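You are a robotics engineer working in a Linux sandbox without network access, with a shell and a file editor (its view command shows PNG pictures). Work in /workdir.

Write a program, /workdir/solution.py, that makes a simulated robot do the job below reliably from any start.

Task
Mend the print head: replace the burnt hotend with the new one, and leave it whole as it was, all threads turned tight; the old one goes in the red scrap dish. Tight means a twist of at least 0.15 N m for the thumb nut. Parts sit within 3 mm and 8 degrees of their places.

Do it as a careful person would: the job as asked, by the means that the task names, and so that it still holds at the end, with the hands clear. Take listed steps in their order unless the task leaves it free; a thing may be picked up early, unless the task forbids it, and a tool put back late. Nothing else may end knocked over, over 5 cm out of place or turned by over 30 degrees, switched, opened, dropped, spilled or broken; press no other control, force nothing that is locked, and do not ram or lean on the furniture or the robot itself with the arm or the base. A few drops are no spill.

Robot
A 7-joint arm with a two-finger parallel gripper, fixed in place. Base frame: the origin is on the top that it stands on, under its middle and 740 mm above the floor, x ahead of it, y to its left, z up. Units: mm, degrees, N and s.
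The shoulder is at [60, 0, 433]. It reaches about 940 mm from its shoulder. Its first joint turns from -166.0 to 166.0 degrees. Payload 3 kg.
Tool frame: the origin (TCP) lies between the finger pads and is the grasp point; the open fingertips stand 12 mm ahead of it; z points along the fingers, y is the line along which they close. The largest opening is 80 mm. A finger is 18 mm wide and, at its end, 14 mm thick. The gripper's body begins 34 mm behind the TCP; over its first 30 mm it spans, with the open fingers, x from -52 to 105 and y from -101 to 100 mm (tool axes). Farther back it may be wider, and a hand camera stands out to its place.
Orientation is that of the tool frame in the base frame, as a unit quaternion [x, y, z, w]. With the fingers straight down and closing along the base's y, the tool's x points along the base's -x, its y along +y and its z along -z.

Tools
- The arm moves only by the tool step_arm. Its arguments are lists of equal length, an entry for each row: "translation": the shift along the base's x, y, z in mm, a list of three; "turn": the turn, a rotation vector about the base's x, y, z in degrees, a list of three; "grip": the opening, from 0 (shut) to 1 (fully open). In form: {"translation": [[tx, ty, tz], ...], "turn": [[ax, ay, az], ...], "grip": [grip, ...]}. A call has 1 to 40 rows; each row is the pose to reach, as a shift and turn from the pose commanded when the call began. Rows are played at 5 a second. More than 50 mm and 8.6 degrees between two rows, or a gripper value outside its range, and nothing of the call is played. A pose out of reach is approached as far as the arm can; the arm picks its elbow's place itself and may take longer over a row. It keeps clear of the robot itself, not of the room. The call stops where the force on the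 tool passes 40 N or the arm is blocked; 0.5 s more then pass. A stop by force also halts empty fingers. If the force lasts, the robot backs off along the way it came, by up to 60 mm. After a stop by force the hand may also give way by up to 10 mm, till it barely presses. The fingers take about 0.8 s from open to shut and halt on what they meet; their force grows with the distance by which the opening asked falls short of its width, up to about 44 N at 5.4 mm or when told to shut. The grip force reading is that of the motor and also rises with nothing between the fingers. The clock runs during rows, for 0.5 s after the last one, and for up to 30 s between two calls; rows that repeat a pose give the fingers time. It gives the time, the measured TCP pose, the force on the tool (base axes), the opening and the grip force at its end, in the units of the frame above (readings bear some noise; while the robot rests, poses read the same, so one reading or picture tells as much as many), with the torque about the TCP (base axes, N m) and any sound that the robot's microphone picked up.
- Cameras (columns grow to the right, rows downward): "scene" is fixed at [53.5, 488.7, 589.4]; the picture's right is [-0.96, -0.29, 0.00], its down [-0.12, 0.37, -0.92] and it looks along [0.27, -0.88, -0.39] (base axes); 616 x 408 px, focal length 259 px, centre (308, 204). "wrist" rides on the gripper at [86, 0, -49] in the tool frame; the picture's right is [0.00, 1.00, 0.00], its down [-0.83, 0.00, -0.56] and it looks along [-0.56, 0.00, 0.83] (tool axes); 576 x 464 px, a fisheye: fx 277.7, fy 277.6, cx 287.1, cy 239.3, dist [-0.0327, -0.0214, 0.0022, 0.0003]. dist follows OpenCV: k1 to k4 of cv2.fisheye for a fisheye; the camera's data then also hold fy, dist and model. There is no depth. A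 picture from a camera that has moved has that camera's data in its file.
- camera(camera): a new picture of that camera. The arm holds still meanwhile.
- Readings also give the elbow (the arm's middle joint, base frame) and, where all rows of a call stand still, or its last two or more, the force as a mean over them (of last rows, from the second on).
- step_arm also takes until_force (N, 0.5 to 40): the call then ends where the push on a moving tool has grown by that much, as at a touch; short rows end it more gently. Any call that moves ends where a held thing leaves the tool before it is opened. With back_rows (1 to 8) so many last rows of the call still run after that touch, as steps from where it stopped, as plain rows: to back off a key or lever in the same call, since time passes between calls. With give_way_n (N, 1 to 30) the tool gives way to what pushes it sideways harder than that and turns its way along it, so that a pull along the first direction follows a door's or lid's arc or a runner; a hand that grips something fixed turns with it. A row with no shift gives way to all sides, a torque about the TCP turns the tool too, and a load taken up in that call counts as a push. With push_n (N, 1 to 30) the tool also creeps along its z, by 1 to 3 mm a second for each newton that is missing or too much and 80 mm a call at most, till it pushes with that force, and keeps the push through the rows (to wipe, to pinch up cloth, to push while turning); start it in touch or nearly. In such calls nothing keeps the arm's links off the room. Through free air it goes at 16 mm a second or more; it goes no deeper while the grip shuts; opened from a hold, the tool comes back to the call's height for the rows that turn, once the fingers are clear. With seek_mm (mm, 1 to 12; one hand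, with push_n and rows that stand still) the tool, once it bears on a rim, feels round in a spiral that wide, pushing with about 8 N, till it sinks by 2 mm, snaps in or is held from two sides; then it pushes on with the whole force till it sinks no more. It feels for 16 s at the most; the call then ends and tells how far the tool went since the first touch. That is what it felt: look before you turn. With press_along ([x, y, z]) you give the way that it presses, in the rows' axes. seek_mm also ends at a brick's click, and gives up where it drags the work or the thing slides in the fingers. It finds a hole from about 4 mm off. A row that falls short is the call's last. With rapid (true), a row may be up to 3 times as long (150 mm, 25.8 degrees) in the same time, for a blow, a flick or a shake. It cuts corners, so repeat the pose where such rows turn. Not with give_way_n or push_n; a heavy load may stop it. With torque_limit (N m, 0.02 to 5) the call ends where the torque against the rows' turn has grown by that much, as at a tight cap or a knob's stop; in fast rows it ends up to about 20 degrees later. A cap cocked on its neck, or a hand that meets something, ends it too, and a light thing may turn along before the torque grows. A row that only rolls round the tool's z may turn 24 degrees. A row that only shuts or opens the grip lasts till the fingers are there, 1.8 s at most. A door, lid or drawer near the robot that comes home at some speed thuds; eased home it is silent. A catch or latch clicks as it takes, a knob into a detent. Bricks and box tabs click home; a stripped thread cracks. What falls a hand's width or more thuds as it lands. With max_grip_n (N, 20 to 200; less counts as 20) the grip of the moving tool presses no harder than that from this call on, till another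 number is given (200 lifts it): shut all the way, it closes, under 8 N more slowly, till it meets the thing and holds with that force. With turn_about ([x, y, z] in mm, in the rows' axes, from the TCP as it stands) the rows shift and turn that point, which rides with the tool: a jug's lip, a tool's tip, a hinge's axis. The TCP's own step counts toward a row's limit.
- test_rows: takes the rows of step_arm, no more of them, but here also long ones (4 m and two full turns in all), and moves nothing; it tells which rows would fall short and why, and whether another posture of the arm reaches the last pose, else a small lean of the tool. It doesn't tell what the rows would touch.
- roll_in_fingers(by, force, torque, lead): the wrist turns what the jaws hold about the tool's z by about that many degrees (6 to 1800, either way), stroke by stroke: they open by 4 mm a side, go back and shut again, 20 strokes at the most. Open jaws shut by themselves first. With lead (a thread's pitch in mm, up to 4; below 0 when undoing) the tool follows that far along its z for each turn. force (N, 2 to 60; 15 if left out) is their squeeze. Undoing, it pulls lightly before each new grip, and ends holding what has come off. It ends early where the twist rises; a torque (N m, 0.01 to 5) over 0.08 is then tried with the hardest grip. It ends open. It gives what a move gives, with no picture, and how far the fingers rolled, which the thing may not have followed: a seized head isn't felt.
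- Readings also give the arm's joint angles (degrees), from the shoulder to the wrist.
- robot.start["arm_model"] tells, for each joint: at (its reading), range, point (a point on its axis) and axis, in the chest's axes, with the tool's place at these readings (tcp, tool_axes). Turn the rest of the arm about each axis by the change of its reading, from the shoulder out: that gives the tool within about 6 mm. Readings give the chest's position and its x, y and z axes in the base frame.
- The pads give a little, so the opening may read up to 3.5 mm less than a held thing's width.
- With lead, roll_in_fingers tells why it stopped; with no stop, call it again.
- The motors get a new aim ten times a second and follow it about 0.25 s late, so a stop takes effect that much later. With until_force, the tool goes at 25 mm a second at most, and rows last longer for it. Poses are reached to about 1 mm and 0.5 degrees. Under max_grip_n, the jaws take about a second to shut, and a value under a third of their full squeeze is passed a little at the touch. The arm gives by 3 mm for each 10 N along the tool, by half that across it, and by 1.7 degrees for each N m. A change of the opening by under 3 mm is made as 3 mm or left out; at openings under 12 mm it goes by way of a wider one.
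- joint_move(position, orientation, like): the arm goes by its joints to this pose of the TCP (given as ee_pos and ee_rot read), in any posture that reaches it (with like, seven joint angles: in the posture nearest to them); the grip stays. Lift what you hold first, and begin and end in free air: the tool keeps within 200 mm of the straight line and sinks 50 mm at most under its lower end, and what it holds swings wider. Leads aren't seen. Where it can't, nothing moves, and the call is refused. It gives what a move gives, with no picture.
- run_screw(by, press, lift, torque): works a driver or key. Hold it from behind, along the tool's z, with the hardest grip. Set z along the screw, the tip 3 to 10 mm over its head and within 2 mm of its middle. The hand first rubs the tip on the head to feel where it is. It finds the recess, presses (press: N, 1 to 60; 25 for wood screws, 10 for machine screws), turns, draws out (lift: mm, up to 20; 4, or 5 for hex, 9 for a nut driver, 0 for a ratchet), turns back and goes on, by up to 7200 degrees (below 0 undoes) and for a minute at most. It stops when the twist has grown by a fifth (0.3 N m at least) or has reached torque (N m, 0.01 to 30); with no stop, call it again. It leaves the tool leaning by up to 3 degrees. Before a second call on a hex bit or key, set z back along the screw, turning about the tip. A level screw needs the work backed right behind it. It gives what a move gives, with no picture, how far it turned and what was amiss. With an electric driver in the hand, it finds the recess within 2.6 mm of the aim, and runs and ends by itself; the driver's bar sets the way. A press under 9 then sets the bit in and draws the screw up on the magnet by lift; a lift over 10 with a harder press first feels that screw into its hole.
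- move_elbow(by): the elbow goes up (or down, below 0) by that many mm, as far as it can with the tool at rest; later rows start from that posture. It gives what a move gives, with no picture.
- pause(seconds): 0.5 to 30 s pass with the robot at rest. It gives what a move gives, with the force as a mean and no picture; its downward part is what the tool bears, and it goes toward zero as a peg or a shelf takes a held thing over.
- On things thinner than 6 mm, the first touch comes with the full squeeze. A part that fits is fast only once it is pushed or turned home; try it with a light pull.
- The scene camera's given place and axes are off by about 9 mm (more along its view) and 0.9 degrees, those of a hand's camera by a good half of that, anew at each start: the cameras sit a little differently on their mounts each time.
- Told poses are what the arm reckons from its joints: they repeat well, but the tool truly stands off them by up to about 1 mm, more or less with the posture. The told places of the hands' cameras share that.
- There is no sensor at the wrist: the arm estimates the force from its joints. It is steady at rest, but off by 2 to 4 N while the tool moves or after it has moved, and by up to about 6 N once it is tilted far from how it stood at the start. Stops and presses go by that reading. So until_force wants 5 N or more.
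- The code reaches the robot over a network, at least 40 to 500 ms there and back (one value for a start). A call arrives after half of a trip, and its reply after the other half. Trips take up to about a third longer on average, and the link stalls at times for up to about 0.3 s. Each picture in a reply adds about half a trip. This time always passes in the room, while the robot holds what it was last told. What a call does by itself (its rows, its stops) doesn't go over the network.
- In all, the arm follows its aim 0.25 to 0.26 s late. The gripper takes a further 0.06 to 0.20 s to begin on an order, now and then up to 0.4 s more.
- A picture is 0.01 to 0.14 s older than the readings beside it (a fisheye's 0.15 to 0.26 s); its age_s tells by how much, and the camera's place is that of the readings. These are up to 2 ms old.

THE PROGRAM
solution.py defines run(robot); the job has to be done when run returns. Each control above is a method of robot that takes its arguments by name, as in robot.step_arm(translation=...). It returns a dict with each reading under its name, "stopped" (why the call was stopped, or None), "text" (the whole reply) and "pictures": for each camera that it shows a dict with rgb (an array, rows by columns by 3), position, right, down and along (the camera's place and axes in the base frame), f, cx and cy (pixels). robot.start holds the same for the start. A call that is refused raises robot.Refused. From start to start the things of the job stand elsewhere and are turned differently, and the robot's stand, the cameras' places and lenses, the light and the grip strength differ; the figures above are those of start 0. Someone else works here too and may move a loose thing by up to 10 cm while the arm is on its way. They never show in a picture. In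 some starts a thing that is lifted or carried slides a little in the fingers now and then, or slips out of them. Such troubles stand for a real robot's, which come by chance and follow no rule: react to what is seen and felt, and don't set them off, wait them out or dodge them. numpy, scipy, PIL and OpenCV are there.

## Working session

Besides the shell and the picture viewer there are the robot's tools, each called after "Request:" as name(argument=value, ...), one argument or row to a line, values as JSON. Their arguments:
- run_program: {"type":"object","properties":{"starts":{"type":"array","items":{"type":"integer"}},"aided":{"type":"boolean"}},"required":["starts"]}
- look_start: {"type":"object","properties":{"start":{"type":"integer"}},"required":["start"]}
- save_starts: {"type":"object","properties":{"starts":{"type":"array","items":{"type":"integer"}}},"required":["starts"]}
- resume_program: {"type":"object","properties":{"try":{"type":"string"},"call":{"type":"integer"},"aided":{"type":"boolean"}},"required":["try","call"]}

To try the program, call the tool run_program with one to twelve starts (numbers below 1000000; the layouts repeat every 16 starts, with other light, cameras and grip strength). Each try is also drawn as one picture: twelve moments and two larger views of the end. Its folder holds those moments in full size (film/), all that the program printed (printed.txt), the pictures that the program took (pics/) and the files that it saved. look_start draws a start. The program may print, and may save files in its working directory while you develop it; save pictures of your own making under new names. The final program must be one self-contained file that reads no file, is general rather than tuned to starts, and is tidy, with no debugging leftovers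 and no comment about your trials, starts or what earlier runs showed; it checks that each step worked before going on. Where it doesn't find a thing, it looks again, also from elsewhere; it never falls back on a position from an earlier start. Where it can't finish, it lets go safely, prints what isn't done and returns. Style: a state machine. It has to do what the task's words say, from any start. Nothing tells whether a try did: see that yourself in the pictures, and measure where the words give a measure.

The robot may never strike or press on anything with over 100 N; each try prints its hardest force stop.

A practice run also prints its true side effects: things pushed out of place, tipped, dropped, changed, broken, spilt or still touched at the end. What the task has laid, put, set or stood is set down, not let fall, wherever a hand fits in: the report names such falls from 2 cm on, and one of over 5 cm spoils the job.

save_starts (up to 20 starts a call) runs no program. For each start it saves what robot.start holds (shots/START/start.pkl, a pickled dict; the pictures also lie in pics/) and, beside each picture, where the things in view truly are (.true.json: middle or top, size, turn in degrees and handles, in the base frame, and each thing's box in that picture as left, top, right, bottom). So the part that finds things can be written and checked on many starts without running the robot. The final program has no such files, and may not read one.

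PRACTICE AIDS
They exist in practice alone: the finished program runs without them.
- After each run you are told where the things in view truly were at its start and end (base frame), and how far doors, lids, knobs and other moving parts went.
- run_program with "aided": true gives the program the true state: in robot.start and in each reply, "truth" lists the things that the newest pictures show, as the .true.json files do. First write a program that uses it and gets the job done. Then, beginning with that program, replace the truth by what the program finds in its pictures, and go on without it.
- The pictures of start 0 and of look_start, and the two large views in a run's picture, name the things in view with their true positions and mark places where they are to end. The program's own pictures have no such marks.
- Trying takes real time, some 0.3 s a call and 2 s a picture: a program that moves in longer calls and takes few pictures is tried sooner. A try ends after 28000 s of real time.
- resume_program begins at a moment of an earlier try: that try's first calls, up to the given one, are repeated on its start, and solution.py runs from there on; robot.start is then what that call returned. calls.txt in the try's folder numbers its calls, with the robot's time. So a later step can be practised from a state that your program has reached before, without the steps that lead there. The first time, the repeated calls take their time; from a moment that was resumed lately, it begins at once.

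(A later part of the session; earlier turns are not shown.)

```bash
cd /workdir; ls; ls dev; ls runs; cat dev/p1_shapes.py
```

```text
dev
pics
runs
shots
solution.py
start0
view
base.py
cal.pkl
cal0.py
cam14.npy
cam14b.npy
e1.py
e10.py
e11.py
e12.py
e13.py
e2.py
e3.py
e4.py
e5.py
e6.py
e7.py
e8.py
e9.py
geo.py
old_p1.py
old_p2.py
p1_shapes.py
p2_vision.py
s1.py
s2.py
shape.json
shape.py
t1.py
t2.py
t3.py
tl.py
vw.py
xb.py
002_start1
004_start14
005_start14
006_start14
007_start14
008_start14
009_start0
009_start1
009_start2
009_start3
009_start4
009_start5
009_start6
009_start7
010_start10
010_start11
010_start12
010_start13
010_start14
010_start15
010_start8
010_start9
011_start14
012_start14
013_start14
014_start14
015_start14
016_start14
017_start14
018_start14
019_start14
020_start0
021_start0
"""Replace the burnt hotend of a print head.

The job runs as a state machine (class Job). The parts are found by their colours in the
wrist camera's pictures and measured by fitting the edges of solid models to them.
Units are mm, degrees, N and N m. A pose is a 4 x 4 matrix.
"""
import functools
import itertools
from dataclasses import dataclass

import cv2
import numpy as np
from scipy import ndimage
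from scipy.spatial.transform import Rotation


# ---------------------------------------------------------------- poses

def pose(x=0.0, y=0.0, z=0.0, yaw=0.0, turn=None):
    """A pose from a place and a yaw, or from a place and a rotation vector."""
    matrix = np.eye(4)
    vector = (0, 0, yaw) if turn is None else turn
    matrix[:3, :3] = Rotation.from_rotvec(np.array(vector, float), degrees=True).as_matrix()
    matrix[:3, 3] = x, y, z
    return matrix


def inverse(frame):
    return np.linalg.inv(frame)


def carry(frame, points):
    """Points of a frame, in the axes that the frame is given in."""
    return np.asarray(points, float) @ frame[:3, :3].T + frame[:3, 3]


def shifted(frame, shift):
    return pose(*shift) @ frame


def raised(frame, height):
    return shifted(frame, (0, 0, height))


def lifted_to(frame, height):
    return raised(frame, max(0.0, height - frame[2, 3]))


def nudged(frame, step, pivot):
    """A pose shifted by step[:3] and turned by step[3:] about a pivot, in outer axes."""
    return pose(*(pivot + step[:3]), turn=step[3:]) @ pose(*-pivot) @ frame


def turn_between(start, end):
    """The rotation vector, in outer axes, that turns one pose into another."""
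    return Rotation.from_matrix(end[:3, :3] @ start[:3, :3].T).as_rotvec(degrees=True)


def gap_between(first, second):
    """The distance and the angle between two poses."""
    return (np.linalg.norm(first[:3, 3] - second[:3, 3]),
            np.linalg.norm(turn_between(first, second)))


def bearing(vector):
    return np.degrees(np.arctan2(vector[1], vector[0]))


def wrapped(angle):
    return (angle + 180) % 360 - 180


def lean(frame):
    """The angle between a frame's z and the vertical."""
    return np.degrees(np.arccos(np.clip(frame[2, 2], -1, 1)))


def hand_down(x, y, z, yaw):
    """The tool with its fingers down and its camera looking toward the bearing yaw."""
    return pose(x, y, z, yaw) @ pose(turn=(0, 180, 0))


def hand_yaw(tool):
    return bearing(tool[:3, 1]) - 90


# ---------------------------------------------------------------- solid models

COLOURS = ("none", "black", "white", "metal", "red", "orange", "yellow", "blue")
HOTEND_AXIS = 11.0


class Solid:
    """The convex body between two polygons with equal numbers of corners."""

    def __init__(self, colour, lower, upper, round_side=False):
        lower, upper = np.array(lower, float), np.array(upper, float)
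        self.code = COLOURS.index(colour)
        self.corners = np.vstack([lower, upper])
        count = len(lower)
        spread = [0, count // 3, 2 * count // 3]
        foot, top = self._plane(*lower[spread]), self._plane(*upper[spread])
        sides = [self._plane(lower[i - 1], lower[i], upper[i]) for i in range(count)]
        self.planes = np.array(sides + [foot, top])
        self.edges = []
        for i, side in enumerate(sides):
            self.edges += [(lower[i - 1], lower[i], side, foot, False),
                           (upper[i - 1], upper[i], side, top, False),
                           (lower[i - 1], upper[i - 1], side, sides[i - 1], round_side)]

    def _plane(self, a, b, c):
        (x, y, z), (u, v, w) = b - a, c - a
        normal = np.array([y * w - z * v, z * u - x * w, x * v - y * u])
        normal *= np.sign(normal @ (a - self.corners.mean(0))) / np.linalg.norm(normal)
        return np.append(normal, normal @ a)


def rectangle(xs, ys, z):
    return [(xs[0], ys[0], z), (xs[1], ys[0], z), (xs[1], ys[1], z), (xs[0], ys[1], z)]


def block(colour, xs, ys, zs):
    return Solid(colour, *[rectangle(xs, ys, z) for z in zs])


def ring(count):
    angles = np.arange(count) * 2 * np.pi / count
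    return np.column_stack([np.cos(angles), np.sin(angles)])


def post(colour, x, y, radius, zs, count=12):
    """An upright cylinder."""
    outline = ring(count) * radius + (x, y)
    return Solid(colour, *[[(a, b, z) for a, b in outline] for z in zs], round_side=True)


def disc(colour, radius, ys, count=20):
    """A cylinder on the hotend's axis."""
    outline = ring(count) * radius + (0, HOTEND_AXIS)
    return Solid(colour, *[[(x, y, z) for x, z in outline] for y in ys], round_side=True)


class Model:
    """Solids that move as one, with points sampled along their edges."""

    def __init__(self, solids, spacing=1.5):
        self.solids = solids
        self.corners = np.vstack([solid.corners for solid in solids])
        self.middle = (self.corners.min(0) + self.corners.max(0)) / 2
        self.radius = np.linalg.norm(self.corners - self.middle, axis=1).max()
        self.planes = np.vstack([solid.planes for solid in solids])
        self.first_planes = np.cumsum([0] + [len(solid.planes) for solid in solids[:-1]])
        self.first_corners = np.cumsum([0] + [len(solid.corners) for solid in solids[:-1]])
        samples = []
        for solid in solids:
            for a, b, left, right, round_side in solid.edges:
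                length = np.linalg.norm(b - a)
                count = round(length / spacing) if length < 0.5 else max(1, int(length / spacing))
                samples += [(a + (b - a) * (i + 0.5) / count, (b - a) / length,
                             left[:3], right[:3], round_side) for i in range(count)]
        self.points, self.tangents, self.left, self.right, self.round_side = map(
            np.array, zip(*samples))

    def hides(self, points, eye):
        """Which points cannot be seen from the eye (all in the model's axes)."""
        slope = (eye - points) @ self.planes[:, :3].T
        depth = self.planes[:, 3] - points @ self.planes[:, :3].T
        crossing = depth / np.where(np.abs(slope) < 1e-9, 1e-9, slope)
        enter = np.maximum.reduceat(np.where(slope < 0, crossing, 0), self.first_planes, 1)
        leave = np.minimum.reduceat(np.where(slope < 0, 1, crossing), self.first_planes, 1)
        return (enter < leave).any(1)

    def distance(self, points):
        """A lower bound of each point's distance to the model, negative inside."""
        outside = points @ self.planes[:, :3].T - self.planes[:, 3]
        return np.maximum.reduceat(outside, self.first_planes, 1).min(1)

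    def edges_seen(self, eye):
        """The indices of the edge points that show from the eye."""
        sight = eye - self.points
        left, right = (self.left * sight).sum(1) > 0, (self.right * sight).sum(1) > 0
        index = np.flatnonzero(np.where(self.round_side, left != right, left | right))
        lifted = self.points[index] + 0.06 * (self.left[index] + self.right[index])
        return index[~self.hides(lifted, eye)]


def gap_of_bodies(first, second):
    """The gap between two bodies, each a (model, pose) pair; it is exact up to 20 mm."""
    gap = 20.0
    for (model, frame), (other, other_frame) in ((first, second), (second, first)):
        points = carry(inverse(frame) @ other_frame, other.points)
        near = points[((points > model.corners.min(0) - gap)
                       & (points < model.corners.max(0) + gap)).all(1)]
        if len(near):
            gap = min(gap, model.distance(near).min())
        if gap <= 0:
            break
    return gap


@functools.lru_cache
def finger_model(opening):
    """Both fingers, a little oversize, in the tool's axes."""
    solids = []
    for side in (-1, 1):
        def section(inner, outer, z):
            return rectangle((-10, 10), side * (opening / 2 + np.array([inner, outer])), z)
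        solids += [Solid("black", section(0, 15, 12), section(0, 15, -9)),
                   Solid("white", section(6, 15, -5), section(10, 27, -22)),
                   Solid("white", section(0, 27, -22), section(0, 27, -40))]
    return Model(solids, spacing=3)


# The gripper's body, its cable box, the camera with its stalk, and the wrist.
PALM = Model(
    [Solid("white", rectangle((-23, 23), (-102, 102), -34), rectangle((-33, 33), (-102, 102), -130)),
     block("black", (-53, 0), (-18, 18), (-80, -34)),
     block("black", (66, 108), (-18, 18), (-85, -34)),
     block("black", (20, 70), (-8, 8), (-100, -58)),
     post("white", 0, 0, 50, (-250, -95))], spacing=6)

# A part's frame lies in the middle of its foot. The carriage's frame lies on the table,
# with y along the hotend, from the nozzle toward the clamp.
CARRIAGE = Model(
    [block("black", (-45, 45), (-42, 68), (30.5, 33.6)),
     block("white", (-7, 7), (-27, 11), (33.6, 39)),
     block("white", (-12, 12), (20.4, 25.5), (33.6, 44.2)),
     post("metal", 20, 24, 2.5, (58, 73.7)),
     post("metal", -20, 24, 2.5, (58, 64.6))]
    + [block("white", np.multiply(side, xs), ys, zs) for side in (-1, 1) for xs, ys, zs in (
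        ((12.1, 27.9), (16, 32), (33.6, 58)),
        ((6.5, 12.1), (20.4, 25.5), (44.2, 55)),
        ((13.1, 16.6), (-21, 11.2), (33.6, 38.6)),
        ((16.3, 22.1), (-24.5, -20.2), (33.6, 39.2)),
        ((16.3, 22.1), (10.4, 14.7), (33.6, 39.2)))])

UNDERSIDE = Model([block("none", (-45, 45), (-43, 68), (0, 30.4)),
                   block("none", (-53, 53), (1, 25), (0, 7))], spacing=4)

HOTEND = Model(
    [block("metal", (-9, 9), (-27.5, -16.3), (0, 18.5)), disc("metal", 3.1, (-31.8, -27.5), 8),
     disc("metal", 2, (-16.3, -13), 8), disc("red", 5, (-13, 16), 10),
     disc("red", 8, (16, 20.1)), disc("red", 6.1, (20.1, 26.1)), disc("red", 8, (26.1, 30.1)),
     disc("black", 4, (30.1, 34.1), 12)]
    + [disc("red", 11, (-13.1 + 3.71 * i, -11.5 + 3.71 * i)) for i in range(8)])

CLAMP = Model(
    [block("blue", (-27.9, 27.9), (-7.95, 7.95), (0.1, 10.1)),
     block("blue", (-4.7, 4.7), (-7.9, 7.9), (10.1, 16.9)),
     post("blue", -20, 0, 3.15, (10.09, 10.11)), post("blue", 20, 0, 3.15, (10.09, 10.11))],
    spacing=1.0)

NUT = Model([post("yellow", 0, 0, 12.1, (0, 19.6), 32)], spacing=1.0)

DUCT = Model(
    [block("orange", (-20.4, -16.9), (-15.1, 15.1), (0, 30.2)),
     block("orange", (16.9, 20.4), (-15.1, 15.1), (0, 30.2)),
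     block("orange", (-20.4, 20.4), (-15.1, 15.1), (30.2, 32.8)),
     block("black", (-15, 15), (-15, 15), (32.8, 41.9)),
     post("white", 0, 0, 4.1, (41.9, 41.92))], spacing=1.2)

DISH = Model(
    [block("red", (-63, 63), (-48, 48), (0, 4))]
    + [block("red", np.multiply(side, xs), np.multiply(side, ys), (4, 28)) for side in (-1, 1)
       for xs, ys in (((61, 69), (-50, 50)), ((-65, 65), (46, 54)))], spacing=4)


@dataclass(frozen=True, eq=False)
class Kind:
    """What is known beforehand about a kind of thing; all is given in its own frame."""

    model: Model
    colour: str
    rests: tuple = ((0, 0, 0),)     # the turns from upright in which it lies still
    symmetry: int = 2               # how often it looks the same in a turn about its z
    seat: np.ndarray = None         # its place on the carriage
    grip: np.ndarray = None         # the tool's usual place on it
    pinches: tuple = ()             # (point, direction, width) where jaws fit, the usual first

    def twin_nearest(self, frame, reference):
        """Of the poses that look like the frame, the one most like the reference."""
        twins = [frame @ pose(yaw=360 * i / self.symmetry) for i in range(self.symmetry)]
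        return min(twins, key=lambda twin: gap_between(twin, reference)[1])

    def lying(self, x, y, level, yaw, rest=(0, 0, 0)):
        """Its pose at rest on a level surface, with its middle over a given point."""
        frame = pose(yaw=yaw) @ pose(turn=rest)
        middle, corners = carry(frame, self.model.middle), carry(frame, self.model.corners)
        return shifted(frame, (x - middle[0], y - middle[1], level - corners[:, 2].min()))


X_AXIS, Y_AXIS, Z_AXIS = np.eye(3)

HOTEND_KIND = Kind(
    HOTEND, "red", ((0, 0, 0), (0, 90, 0), (0, -90, 0), (0, 180, 0)), 1,
    pose(0, 0, 39), hand_down(0, 3, 16, 90),
    (((0, 3, 11), X_AXIS, 22), ((0, -7, 11), X_AXIS, 22), ((0, 0, 11), Z_AXIS, 22),
     ((0, 1, 11), Y_AXIS, 66)))
CLAMP_KIND = Kind(
    CLAMP, "blue", ((0, 0, 0), (90, 0, 0), (0, 165, 0), (0, 90, 0)), 2,
    pose(0, 24, 58), hand_down(0, 0, 16.5, 0),
    (((0, 0, 9), Y_AXIS, 16), ((0, 0, 6), X_AXIS, 56), ((0, 0, 8.5), Z_AXIS, 17)))
NUT_KIND = Kind(
    NUT, "yellow", ((0, 0, 0), (90, 0, 0)), 24,
    pose(20, 24, 68), hand_down(0, 0, 18.5, 90),
    (((0, 0, 11), X_AXIS, 24), ((0, 0, 10), Z_AXIS, 20)))
DUCT_KIND = Kind(
    DUCT, "orange", ((0, 0, 0), (90, 0, 0), (0, 90, 0), (180, 0, 0)), 2,
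    pose(0, -5, 34), hand_down(0, 0, 26, 90),
    (((0, 0, 23), X_AXIS, 41), ((0, 0, 32), Y_AXIS, 30)))
DISH_KIND = Kind(DISH, "red")
```

```bash
cd /workdir; cat dev/p2_vision.py
```

```text
# ---------------------------------------------------------------- pictures

OTHER = 100                 # added to the colour codes of other bodies in a painted picture


def grown(mask, pixels):
    return cv2.dilate(mask.view(np.uint8), np.ones((2 * pixels + 1,) * 2, np.uint8)).view(bool)


def middle_of(mask):
    moments = cv2.moments(mask.view(np.uint8), True)
    return np.array([moments["m10"], moments["m01"]]) / max(moments["m00"], 1)


def blobs(mask, least_area):
    """The largest patches of a mask, with small gaps closed."""
    labels, _ = ndimage.label(~grown(~grown(mask, 2), 2))
    areas = np.bincount(labels.ravel())[1:]
    return [labels == i + 1 for i in np.argsort(-areas)[:8] if areas[i] >= least_area]


class View:
    """A wrist picture, with the pose and the opening of the tool that took it."""

    FIELD = 1.02                    # the lens shows this many radians around its axis
    PALM_X, PALM_Z = 30.0, -31.0    # the edge of the gripper's body that bounds the view

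    def __init__(self, picture, tool, opening, mount):
        self.lens = picture
        self.tool = tool
        self.fingers = (finger_model(round(opening)), tool)
        self.told = np.eye(4)
        self.told[:3] = np.column_stack(
            [picture[key] for key in ("right", "down", "along", "position")])
        self.frame = self.told @ mount
        rgb = picture["rgb"].astype(np.float32)
        self.brightness = np.percentile(rgb.max(2), 70)
        self.image = cv2.GaussianBlur(rgb, (0, 0), 0.6) * np.float32(150 / max(self.brightness, 10))
        self.shape = rgb.shape[:2]

    @property
    def eye(self):
        return self.frame[:3, 3]

    def _bent(self, angle):
        k, square = self.lens["dist"], angle * angle
        return angle * (1 + square * (k[0] + square * (k[1] + square * (k[2] + square * k[3]))))

    def project(self, points):
        x, y, z = np.moveaxis((np.asarray(points, float) - self.eye) @ self.frame[:3, :3], -1, 0)
        radius = np.maximum(np.hypot(x, y), 1e-9)
        scale = self._bent(np.minimum(np.arctan2(radius, z), 1.5)) / radius
        return np.stack([self.lens["cx"] + self.lens["f"] * x * scale,
                         self.lens["cy"] + self.lens["fy"] * y * scale], -1)

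    def slopes(self, points):
        """How the points' pixels move with the points."""
        pixels = self.project(points)
        return np.stack([self.project(points + 0.01 * axis) - pixels for axis in np.eye(3)], -1) * 100

    def rays(self, pixels):
        pixels = np.asarray(pixels, float)
        x = (pixels[..., 0] - self.lens["cx"]) / self.lens["f"]
        y = (pixels[..., 1] - self.lens["cy"]) / self.lens["fy"]
        radius = np.maximum(np.hypot(x, y), 1e-9)
        angles = np.linspace(0, 1.5, 600)
        angle = np.interp(radius, self._bent(angles), angles)
        local = np.stack([x / radius * np.sin(angle), y / radius * np.sin(angle), np.cos(angle)], -1)
        return local @ self.frame[:3, :3].T

    def at_height(self, pixels, height):
        """Where the pixels' rays come down to a level plane."""
        rays = self.rays(pixels)
        return self.eye + rays * (height - self.eye[2]) / np.minimum(rays[..., 2:], -1e-3)

    def in_field(self, points):
        """Which points lie in the picture and not behind the gripper's body."""
        sight = points - self.eye
        sight = sight / np.linalg.norm(sight, axis=-1, keepdims=True)
        pixels = self.project(points)
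        eye = carry(inverse(self.tool), self.eye)
        palm_normal = self.tool[:3, :3] @ (self.PALM_Z - eye[2], 0, eye[0] - self.PALM_X)
        return ((sight @ self.frame[:3, 2] > np.cos(self.FIELD)) & (sight @ palm_normal > 0)
                & (pixels > 3).all(-1) & (pixels < np.array(self.shape[::-1]) - 4).all(-1))

    def hidden(self, points, bodies):
        """Which points lie behind the fingers or behind one of the (model, pose) bodies."""
        return behind(points, self.eye, [self.fingers, *bodies])

    def paint(self, bodies, others=()):
        """The colour codes that the bodies should show in the picture, the highest on top."""
        layers = []
        for offset, group in ((0, bodies), (OTHER, others)):
            for model, frame in group:
                corners = carry(frame, model.corners)
                outlines = np.split((self.project(corners) * 16).astype(np.int32),
                                    model.first_corners[1:])
                tops = np.maximum.reduceat(corners[:, 2], model.first_corners)
                layers += zip(tops, [solid.code + offset for solid in model.solids], outlines)
        canvas = np.zeros(self.shape, np.uint8)
        for _, code, outline in sorted(layers, key=lambda layer: layer[0]):
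            cv2.fillConvexPoly(canvas, cv2.convexHull(outline), code, shift=4)
        return canvas

    def sample(self, pixels):
        pixels = pixels.astype(np.float32)
        return cv2.remap(self.image, pixels[..., 0], pixels[..., 1], cv2.INTER_CUBIC)

    def valid(self):
        """The pixels that show the room rather than the hand or the lens's rim."""
        grid = np.dstack(np.meshgrid(np.arange(self.shape[1]), np.arange(self.shape[0])))
        return self.in_field(self.eye + self.rays(grid) * 100) & (self.paint([self.fingers]) == 0)

    def colours(self):
        """Masks of the table and of the parts' colours, judged against the table's hue."""
        smooth = cv2.GaussianBlur(self.image, (0, 0), 0.8)
        red, green, blue = np.moveaxis(np.log(smooth + 6), -1, 0)
        value = smooth.max(2)
        warm, sandy = red - green, green - blue
        lit = self.valid & (value > 22)
        brown = lit & (warm > 0.05) & (warm < 0.6) & (sandy > 0.05) & (sandy < 0.75) & (value > 60)
        if brown.sum() > 2000:
            warm, sandy = warm - np.median(warm[brown]), sandy - np.median(sandy[brown])
        else:
            lit &= False
        return {
            "table": lit & (np.abs(warm) < 0.17) & (sandy > -0.18) & (sandy < 0.35),
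            "red": lit & (warm > 0.45) & (sandy < 0.12),
            "orange": lit & (warm > 0.22) & (sandy > 0.14) & (warm + sandy > 0.48),
            "yellow": lit & (warm < 0.1) & (sandy > 0.42) & (value > 35),
            "blue": lit & (warm + sandy < -1.15),
            "black": self.valid & (value < 60),
        }


def behind(points, eye, bodies):
    """Which points one of the (model, pose) bodies hides from the eye."""
    hidden = np.zeros(len(points), bool)
    for model, frame in bodies:
        back = inverse(frame)
        hidden |= model.hides(carry(back, points), carry(back, eye))
    return hidden


# ---------------------------------------------------------------- fitting models to edges

EDGE_NOISE = 1.0            # pixels; generous, as neighbouring edge points err together


def find_edges(view, points, tangents, reach):
    """Search across projected model edges for edges in the picture.

    Gives each edge's offset in pixels, its weight (0 where none was found), and how the
    offset changes when the point moves.
    """
    slopes = view.slopes(points)
    along = np.einsum("nij,nj->ni", slopes, tangents)
    length = np.linalg.norm(along, axis=1)
    along /= np.maximum(length, 1e-9)[:, None]
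    across = np.column_stack([-along[:, 1], along[:, 0]])
    steps = np.arange(-reach - 1, reach + 1.01, 0.25)
    line = view.project(points)[:, None] + across[:, None] * steps[None, :, None]
    profile = sum(view.sample(line + side * along[:, None]) for side in (-1, 0, 1)) / 3
    contrast = np.linalg.norm(profile[:, 4:] - profile[:, :-4], axis=2)
    before, middle, after = contrast[:, :-2], contrast[:, 1:-1], contrast[:, 2:]
    steps = steps[3:-3]
    merit = ((middle >= before) & (middle > after)) * middle * np.exp(-(steps / reach) ** 2 / 0.72)
    best = np.arange(len(points)), merit.argmax(1)
    bend = np.minimum(before[best] - 2 * middle[best] + after[best], -1e-6)
    offset = steps[best[1]] + 0.125 * (before[best] - after[best]) / bend
    found = (merit[best] > 0) & (middle[best] > 6) & (length > 0.25 * np.median(length))
    weight = found * np.minimum(1, middle[best] / 20)
    return np.where(found, offset, 0), weight, np.einsum("ni,nij->nj", across, slopes)


def match_edges(view, bodies, others, reach):
    """The bodies' edge points that show in a view, with what find_edges gives for them."""
    points, tangents = [], []
    for i, (model, frame) in enumerate(bodies):
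        index = model.edges_seen(carry(inverse(frame), view.eye))
        own = carry(frame, model.points[index])
        shown = view.in_field(own) & ~view.hidden(own, [*bodies[:i], *bodies[i + 1:], *others])
        points.append(own[shown])
        tangents.append(model.tangents[index][shown] @ frame[:3, :3].T)
    points = np.vstack(points)
    if not len(points):
        return points, np.zeros(0), np.zeros(0), points
    return points, *find_edges(view, points, np.vstack(tangents), reach)


def match_patches(view, bodies, reach):
    """Like match_edges, for the middles of the coloured patches: rough, but from afar."""
    painted = view.paint(bodies)
    points, offsets = [], []
    for colour in ("yellow", "blue", "orange"):
        expected = (painted == COLOURS.index(colour)) & view.valid
        seen = view.colours[colour] & grown(expected, reach)
        if expected.sum() > 30 and seen.sum() > 0.25 * expected.sum():
            points.append(view.at_height(middle_of(expected), 68))
            offsets.append(middle_of(seen) - middle_of(expected))
    points = np.reshape(points, (-1, 3))
    return (np.repeat(points, 2, 0), np.ravel(offsets), np.ones(2 * len(points)),
            view.slopes(points).reshape(-1, 3))


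def robust_step(rows, offsets, weights, stiffness, drift, reach):
    """A weighted least squares step that ignores stray edges and respects a prior."""
    step = np.zeros(rows.shape[1])
    for _ in range(6):
        trust = (weights / EDGE_NOISE) ** 2 / (1 + ((offsets - rows @ step) / (reach / 4)) ** 2)
        step = np.linalg.solve(rows.T @ (rows * trust[:, None]) + np.diag(stiffness),
                               rows.T @ (trust * offsets) - stiffness * drift)
    return step


def support_of(rows, offsets, weights, step):
    """The share of a model's visible edges that the picture confirms after a step."""
    return np.sum((weights > 0) * np.exp(-((offsets - rows @ step) / 0.8) ** 2)) / max(len(rows), 30)


def align(views, model, frame, slack, others, axes=np.eye(3)):
    """Fit a model's pose to the edges in some views; gives the pose and its support.

    The slack tells how far it may shift along the axes and turn about them.
    """
    stiffness, drift = 1 / np.square(slack), np.zeros(6)
    for reach in (4, 3, 2, 1.5, 1.5):
        matches = [match_edges(view, [(model, frame)], others, reach) for view in views]
        points, offsets, weights, slopes = map(np.concatenate, zip(*matches))
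        pivot = carry(frame, model.middle)
        rows = np.hstack([slopes @ axes, np.radians(np.cross(points - pivot, slopes)) @ axes])
        step = robust_step(rows, offsets, weights, stiffness, drift, reach)
        frame = nudged(frame, np.concatenate([axes @ step[:3], axes @ step[3:]]), pivot)
        drift += step
    return frame, support_of(rows, offsets, weights, step)


def whole_head(head):
    """The bodies of the assembled print head."""
    kinds = (HOTEND_KIND, CLAMP_KIND, NUT_KIND, DUCT_KIND)
    return [(CARRIAGE, head)] + [(kind.model, head @ kind.seat) for kind in kinds]


def calibrate(views, head):
    """Fit the whole head's pose and the camera's seat on the hand to several views together.

    Each view may also be a little off in place, as the arm is. Gives the head, the camera's
    true pose in its told one, and the views' edge support.
    """
    count = 12 + 3 * len(views)
    slack = [20, 20, 0.01, 0.01, 0.01, 20] + [5, 5, 5, 0.7, 0.7, 0.7] + [0.15] * (count - 12)
    stiffness, drift, mount = 1 / np.square(slack), np.zeros(count), np.eye(4)
    for reach in (40, 30, 20, 10, 8, 6, 5, 4, 3, 2, 2, 1.5, 1.5):
        blocks = []
        for number, view in enumerate(views):
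            own = slice(12 + 3 * number, 15 + 3 * number)
            view.frame = shifted(view.told @ mount, drift[own])
            points, offsets, weights, slopes = (
                match_patches(view, whole_head(head), reach) if reach > 10
                else match_edges(view, whole_head(head), [], reach))
            rows = np.zeros((len(points), count))
            rows[:, :3], rows[:, own] = slopes, -slopes
            rows[:, 3:6] = np.radians(np.cross(points - head[:3, 3], slopes))
            rows[:, 6:9] = -slopes @ view.frame[:3, :3]
            rows[:, 9:12] = -np.radians(np.cross(points - view.eye, slopes)) @ view.frame[:3, :3]
            blocks.append((rows, offsets, weights))
        step = robust_step(*map(np.concatenate, zip(*blocks)), stiffness, drift, reach)
        head = nudged(head, step[:6], head[:3, 3])
        mount = mount @ pose(*step[6:9], turn=step[9:12])
        drift += step
    for view in views:
        view.frame = view.told @ mount
    return head, mount, [support_of(*part, step) for part in blocks]


# ---------------------------------------------------------------- finding things

def share(mask, region):
    return np.count_nonzero(mask & region) / max(np.count_nonzero(region), 1)


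def spot_head(view):
    """The rough pose of the assembled head, or None. A drawing of it has no table round it."""
    best, best_score = None, 0.4
    for blob in blobs(view.colours["yellow"], 30):
        nut = view.at_height(middle_of(blob), NUT_KIND.seat[2, 3] + NUT.middle[2])
        if np.linalg.norm(nut - view.eye) > 700:
            continue
        for yaw in range(0, 360, 6):
            head = pose(*nut[:2], 0, yaw) @ pose(*-NUT_KIND.seat[:2, 3])
            painted = view.paint(whole_head(head))
            shares = [share(view.colours[colour], painted == COLOURS.index(colour))
                      for colour in ("yellow", "blue", "orange", "black")]
            around = grown(painted > 0, 16) & ~grown(painted > 0, 6) & view.valid
            score = np.prod(shares) ** 0.25 * min(1, share(view.colours["table"], around) / 0.5)
            if score > best_score:
                best, best_score = head, score
    return best


def agreement(views, kind, frame, others):
    """How well the colours in the views agree with a thing in a pose, from 0 to 1."""
    code = COLOURS.index(kind.colour)
    scores = []
    for view in views:
        painted, seen = view.paint([(kind.model, frame)], others), view.colours[kind.colour]
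        body = (painted > 0) & (painted < OTHER) & view.valid
        expected = (painted == code) & view.valid
        missing = expected & ~seen
        stray = seen & grown(body, 25) & ~expected & ~grown(painted == code + OTHER, 4)
        hits = np.count_nonzero(expected & seen)
        faults = (np.count_nonzero(missing) - 0.7 * np.count_nonzero(missing & view.colours["black"])
                  + np.count_nonzero(stray)
                  + 0.5 * np.count_nonzero(body & ~expected & view.colours["table"]))
        scores.append(hits / max(hits + faults, 40))
    return np.mean(scores)


def climb(views, kind, frame, steps, others, axes=np.eye(3)):
    """Move a pose along the axes, and turn it about them, while the colours agree better."""
    score = agreement(views, kind, frame, others)
    moves = [sign * row for row in np.diag(steps) if row.any() for sign in (1, -1)]
    for scale in (1, 1, 0.5, 0.5, 0.25, 0.25):
        for move in moves:
            step = scale * np.concatenate([axes @ move[:3], axes @ move[3:]])
            for _ in range(6):
                moved = nudged(frame, step, carry(frame, kind.model.middle))
                moved_score = agreement(views, kind, moved, others)
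                if moved_score <= score + 1e-3:
                    break
                frame, score = moved, moved_score
    return frame


@dataclass
class Sighting:
    """A pose in which a thing was seen, and how well its edges and colours bear that out."""

    frame: np.ndarray
    support: float
    agreement: float

    @property
    def merit(self):
        return self.support + self.agreement

    @property
    def sure(self):
        return self.agreement > 0.5 and self.merit > 0.85


def best_fit(views, kind, starts, slack, others, axes=np.eye(3)):
    """The best of the edge fits from several first guesses."""
    if kind is HOTEND_KIND:
        starts = [start @ pose(0, 3.7 * fins) for start in starts for fins in (0, -1, 1)]
    fits = [align(views, kind.model, start, slack, others, axes) for start in starts]
    return max((Sighting(frame, support, agreement(views, kind, frame, others))
                for frame, support in fits), key=lambda sighting: sighting.merit)


LEVEL = (5, 5, 0.3, 0.05, 0.05, 10)     # the slack of a thing that lies on a known surface
LOOSE = (4, 4, 4, 8, 8, 8)              # the slack of a thing that may lie any way


def spot(view, kind, others, levels=(0,)):
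    """The best sighting of a thing at rest on a surface at one of the levels, or None."""
    taken = grown(view.paint(others) == COLOURS.index(kind.colour), 4)
    guesses = []
    for blob in blobs(view.colours[kind.colour] & ~taken, 40):
        pixel = middle_of(blob)
        for level, rest in itertools.product(levels, kind.rests):
            height = carry(kind.lying(0, 0, level, 0, rest), kind.model.middle)[2]
            place = view.at_height(pixel, height)
            distance = np.linalg.norm(place - view.eye)
            area = np.count_nonzero(blob) * (distance / view.lens["f"] / kind.model.radius) ** 2
            if distance > 800 or not 0.15 < area < 4:
                continue
            for yaw in range(0, 360 if any(rest) else 360 // kind.symmetry, 15):
                frame = kind.lying(*place[:2], level, yaw, rest)
                own = view.paint([(kind.model, frame)]) == COLOURS.index(kind.colour)
                frame = shifted(frame, place - view.at_height(middle_of(own), height))
                guesses.append((agreement([view], kind, frame, others), frame))
    guesses.sort(key=lambda guess: -guess[0])
    starts = [climb([view], kind, frame, (3, 3, 0, 0, 0, 6), others)
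              for score, frame in guesses[:6] if score > 0.25]
    return best_fit([view], kind, starts, LEVEL, others) if starts else None


class Ground:
    """A map of the table: where it is bare, and where something unknown stands on it."""

    CELL = 5.0
    HALF = 100

    def __init__(self, centre):
        self.corner = centre[:2] - self.HALF * self.CELL
        cells = np.dstack(np.mgrid[:2 * self.HALF, :2 * self.HALF]) * self.CELL + self.corner
        self.points = np.dstack([cells, np.zeros(cells.shape[:2])])
        self.bare = np.zeros(cells.shape[:2], bool)
        self.covered = self.bare.copy()
        self.to_foreign = self.to_rim = np.zeros(cells.shape[:2])

    def add(self, view, bodies):
        shown = view.in_field(self.points)
        shown &= np.linalg.norm(self.points - view.eye, axis=2) < 2.2 * view.eye[2]
        column, row = np.round(view.project(self.points[shown])).astype(int).T
        table = view.colours["table"]
        known = grown(view.paint([], bodies) > 0, 8)
        self.bare[shown] |= (~grown(~table, 1))[row, column]
        self.covered[shown] |= (view.valid & ~table & ~known)[row, column]
        foreign = ndimage.binary_opening(self.covered & ~self.bare, np.ones((6, 6)))
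        self.to_foreign = ndimage.distance_transform_edt(~foreign) * self.CELL
        self.to_rim = ndimage.distance_transform_edt(ndimage.binary_closing(self.bare)) * self.CELL

    def _read(self, field, points):
        cells = (np.atleast_2d(points)[:, :2] - self.corner) / self.CELL
        return ndimage.map_coordinates(field, cells.T, order=1, mode="nearest")

    def room(self, point):
        """How far the bare table reaches round a point."""
        return self._read(self.to_rim, point)[0]

    def gap(self, points):
        """The points' least distance to the unknown things, which are low or lean away."""
        overhang = 0.3 * np.maximum(points[:, 2] - 65, 0)
        inside = ndimage.distance_transform_edt(self.to_foreign == 0) * self.CELL
        return np.min(self._read(self.to_foreign - inside, points) + overhang)
```

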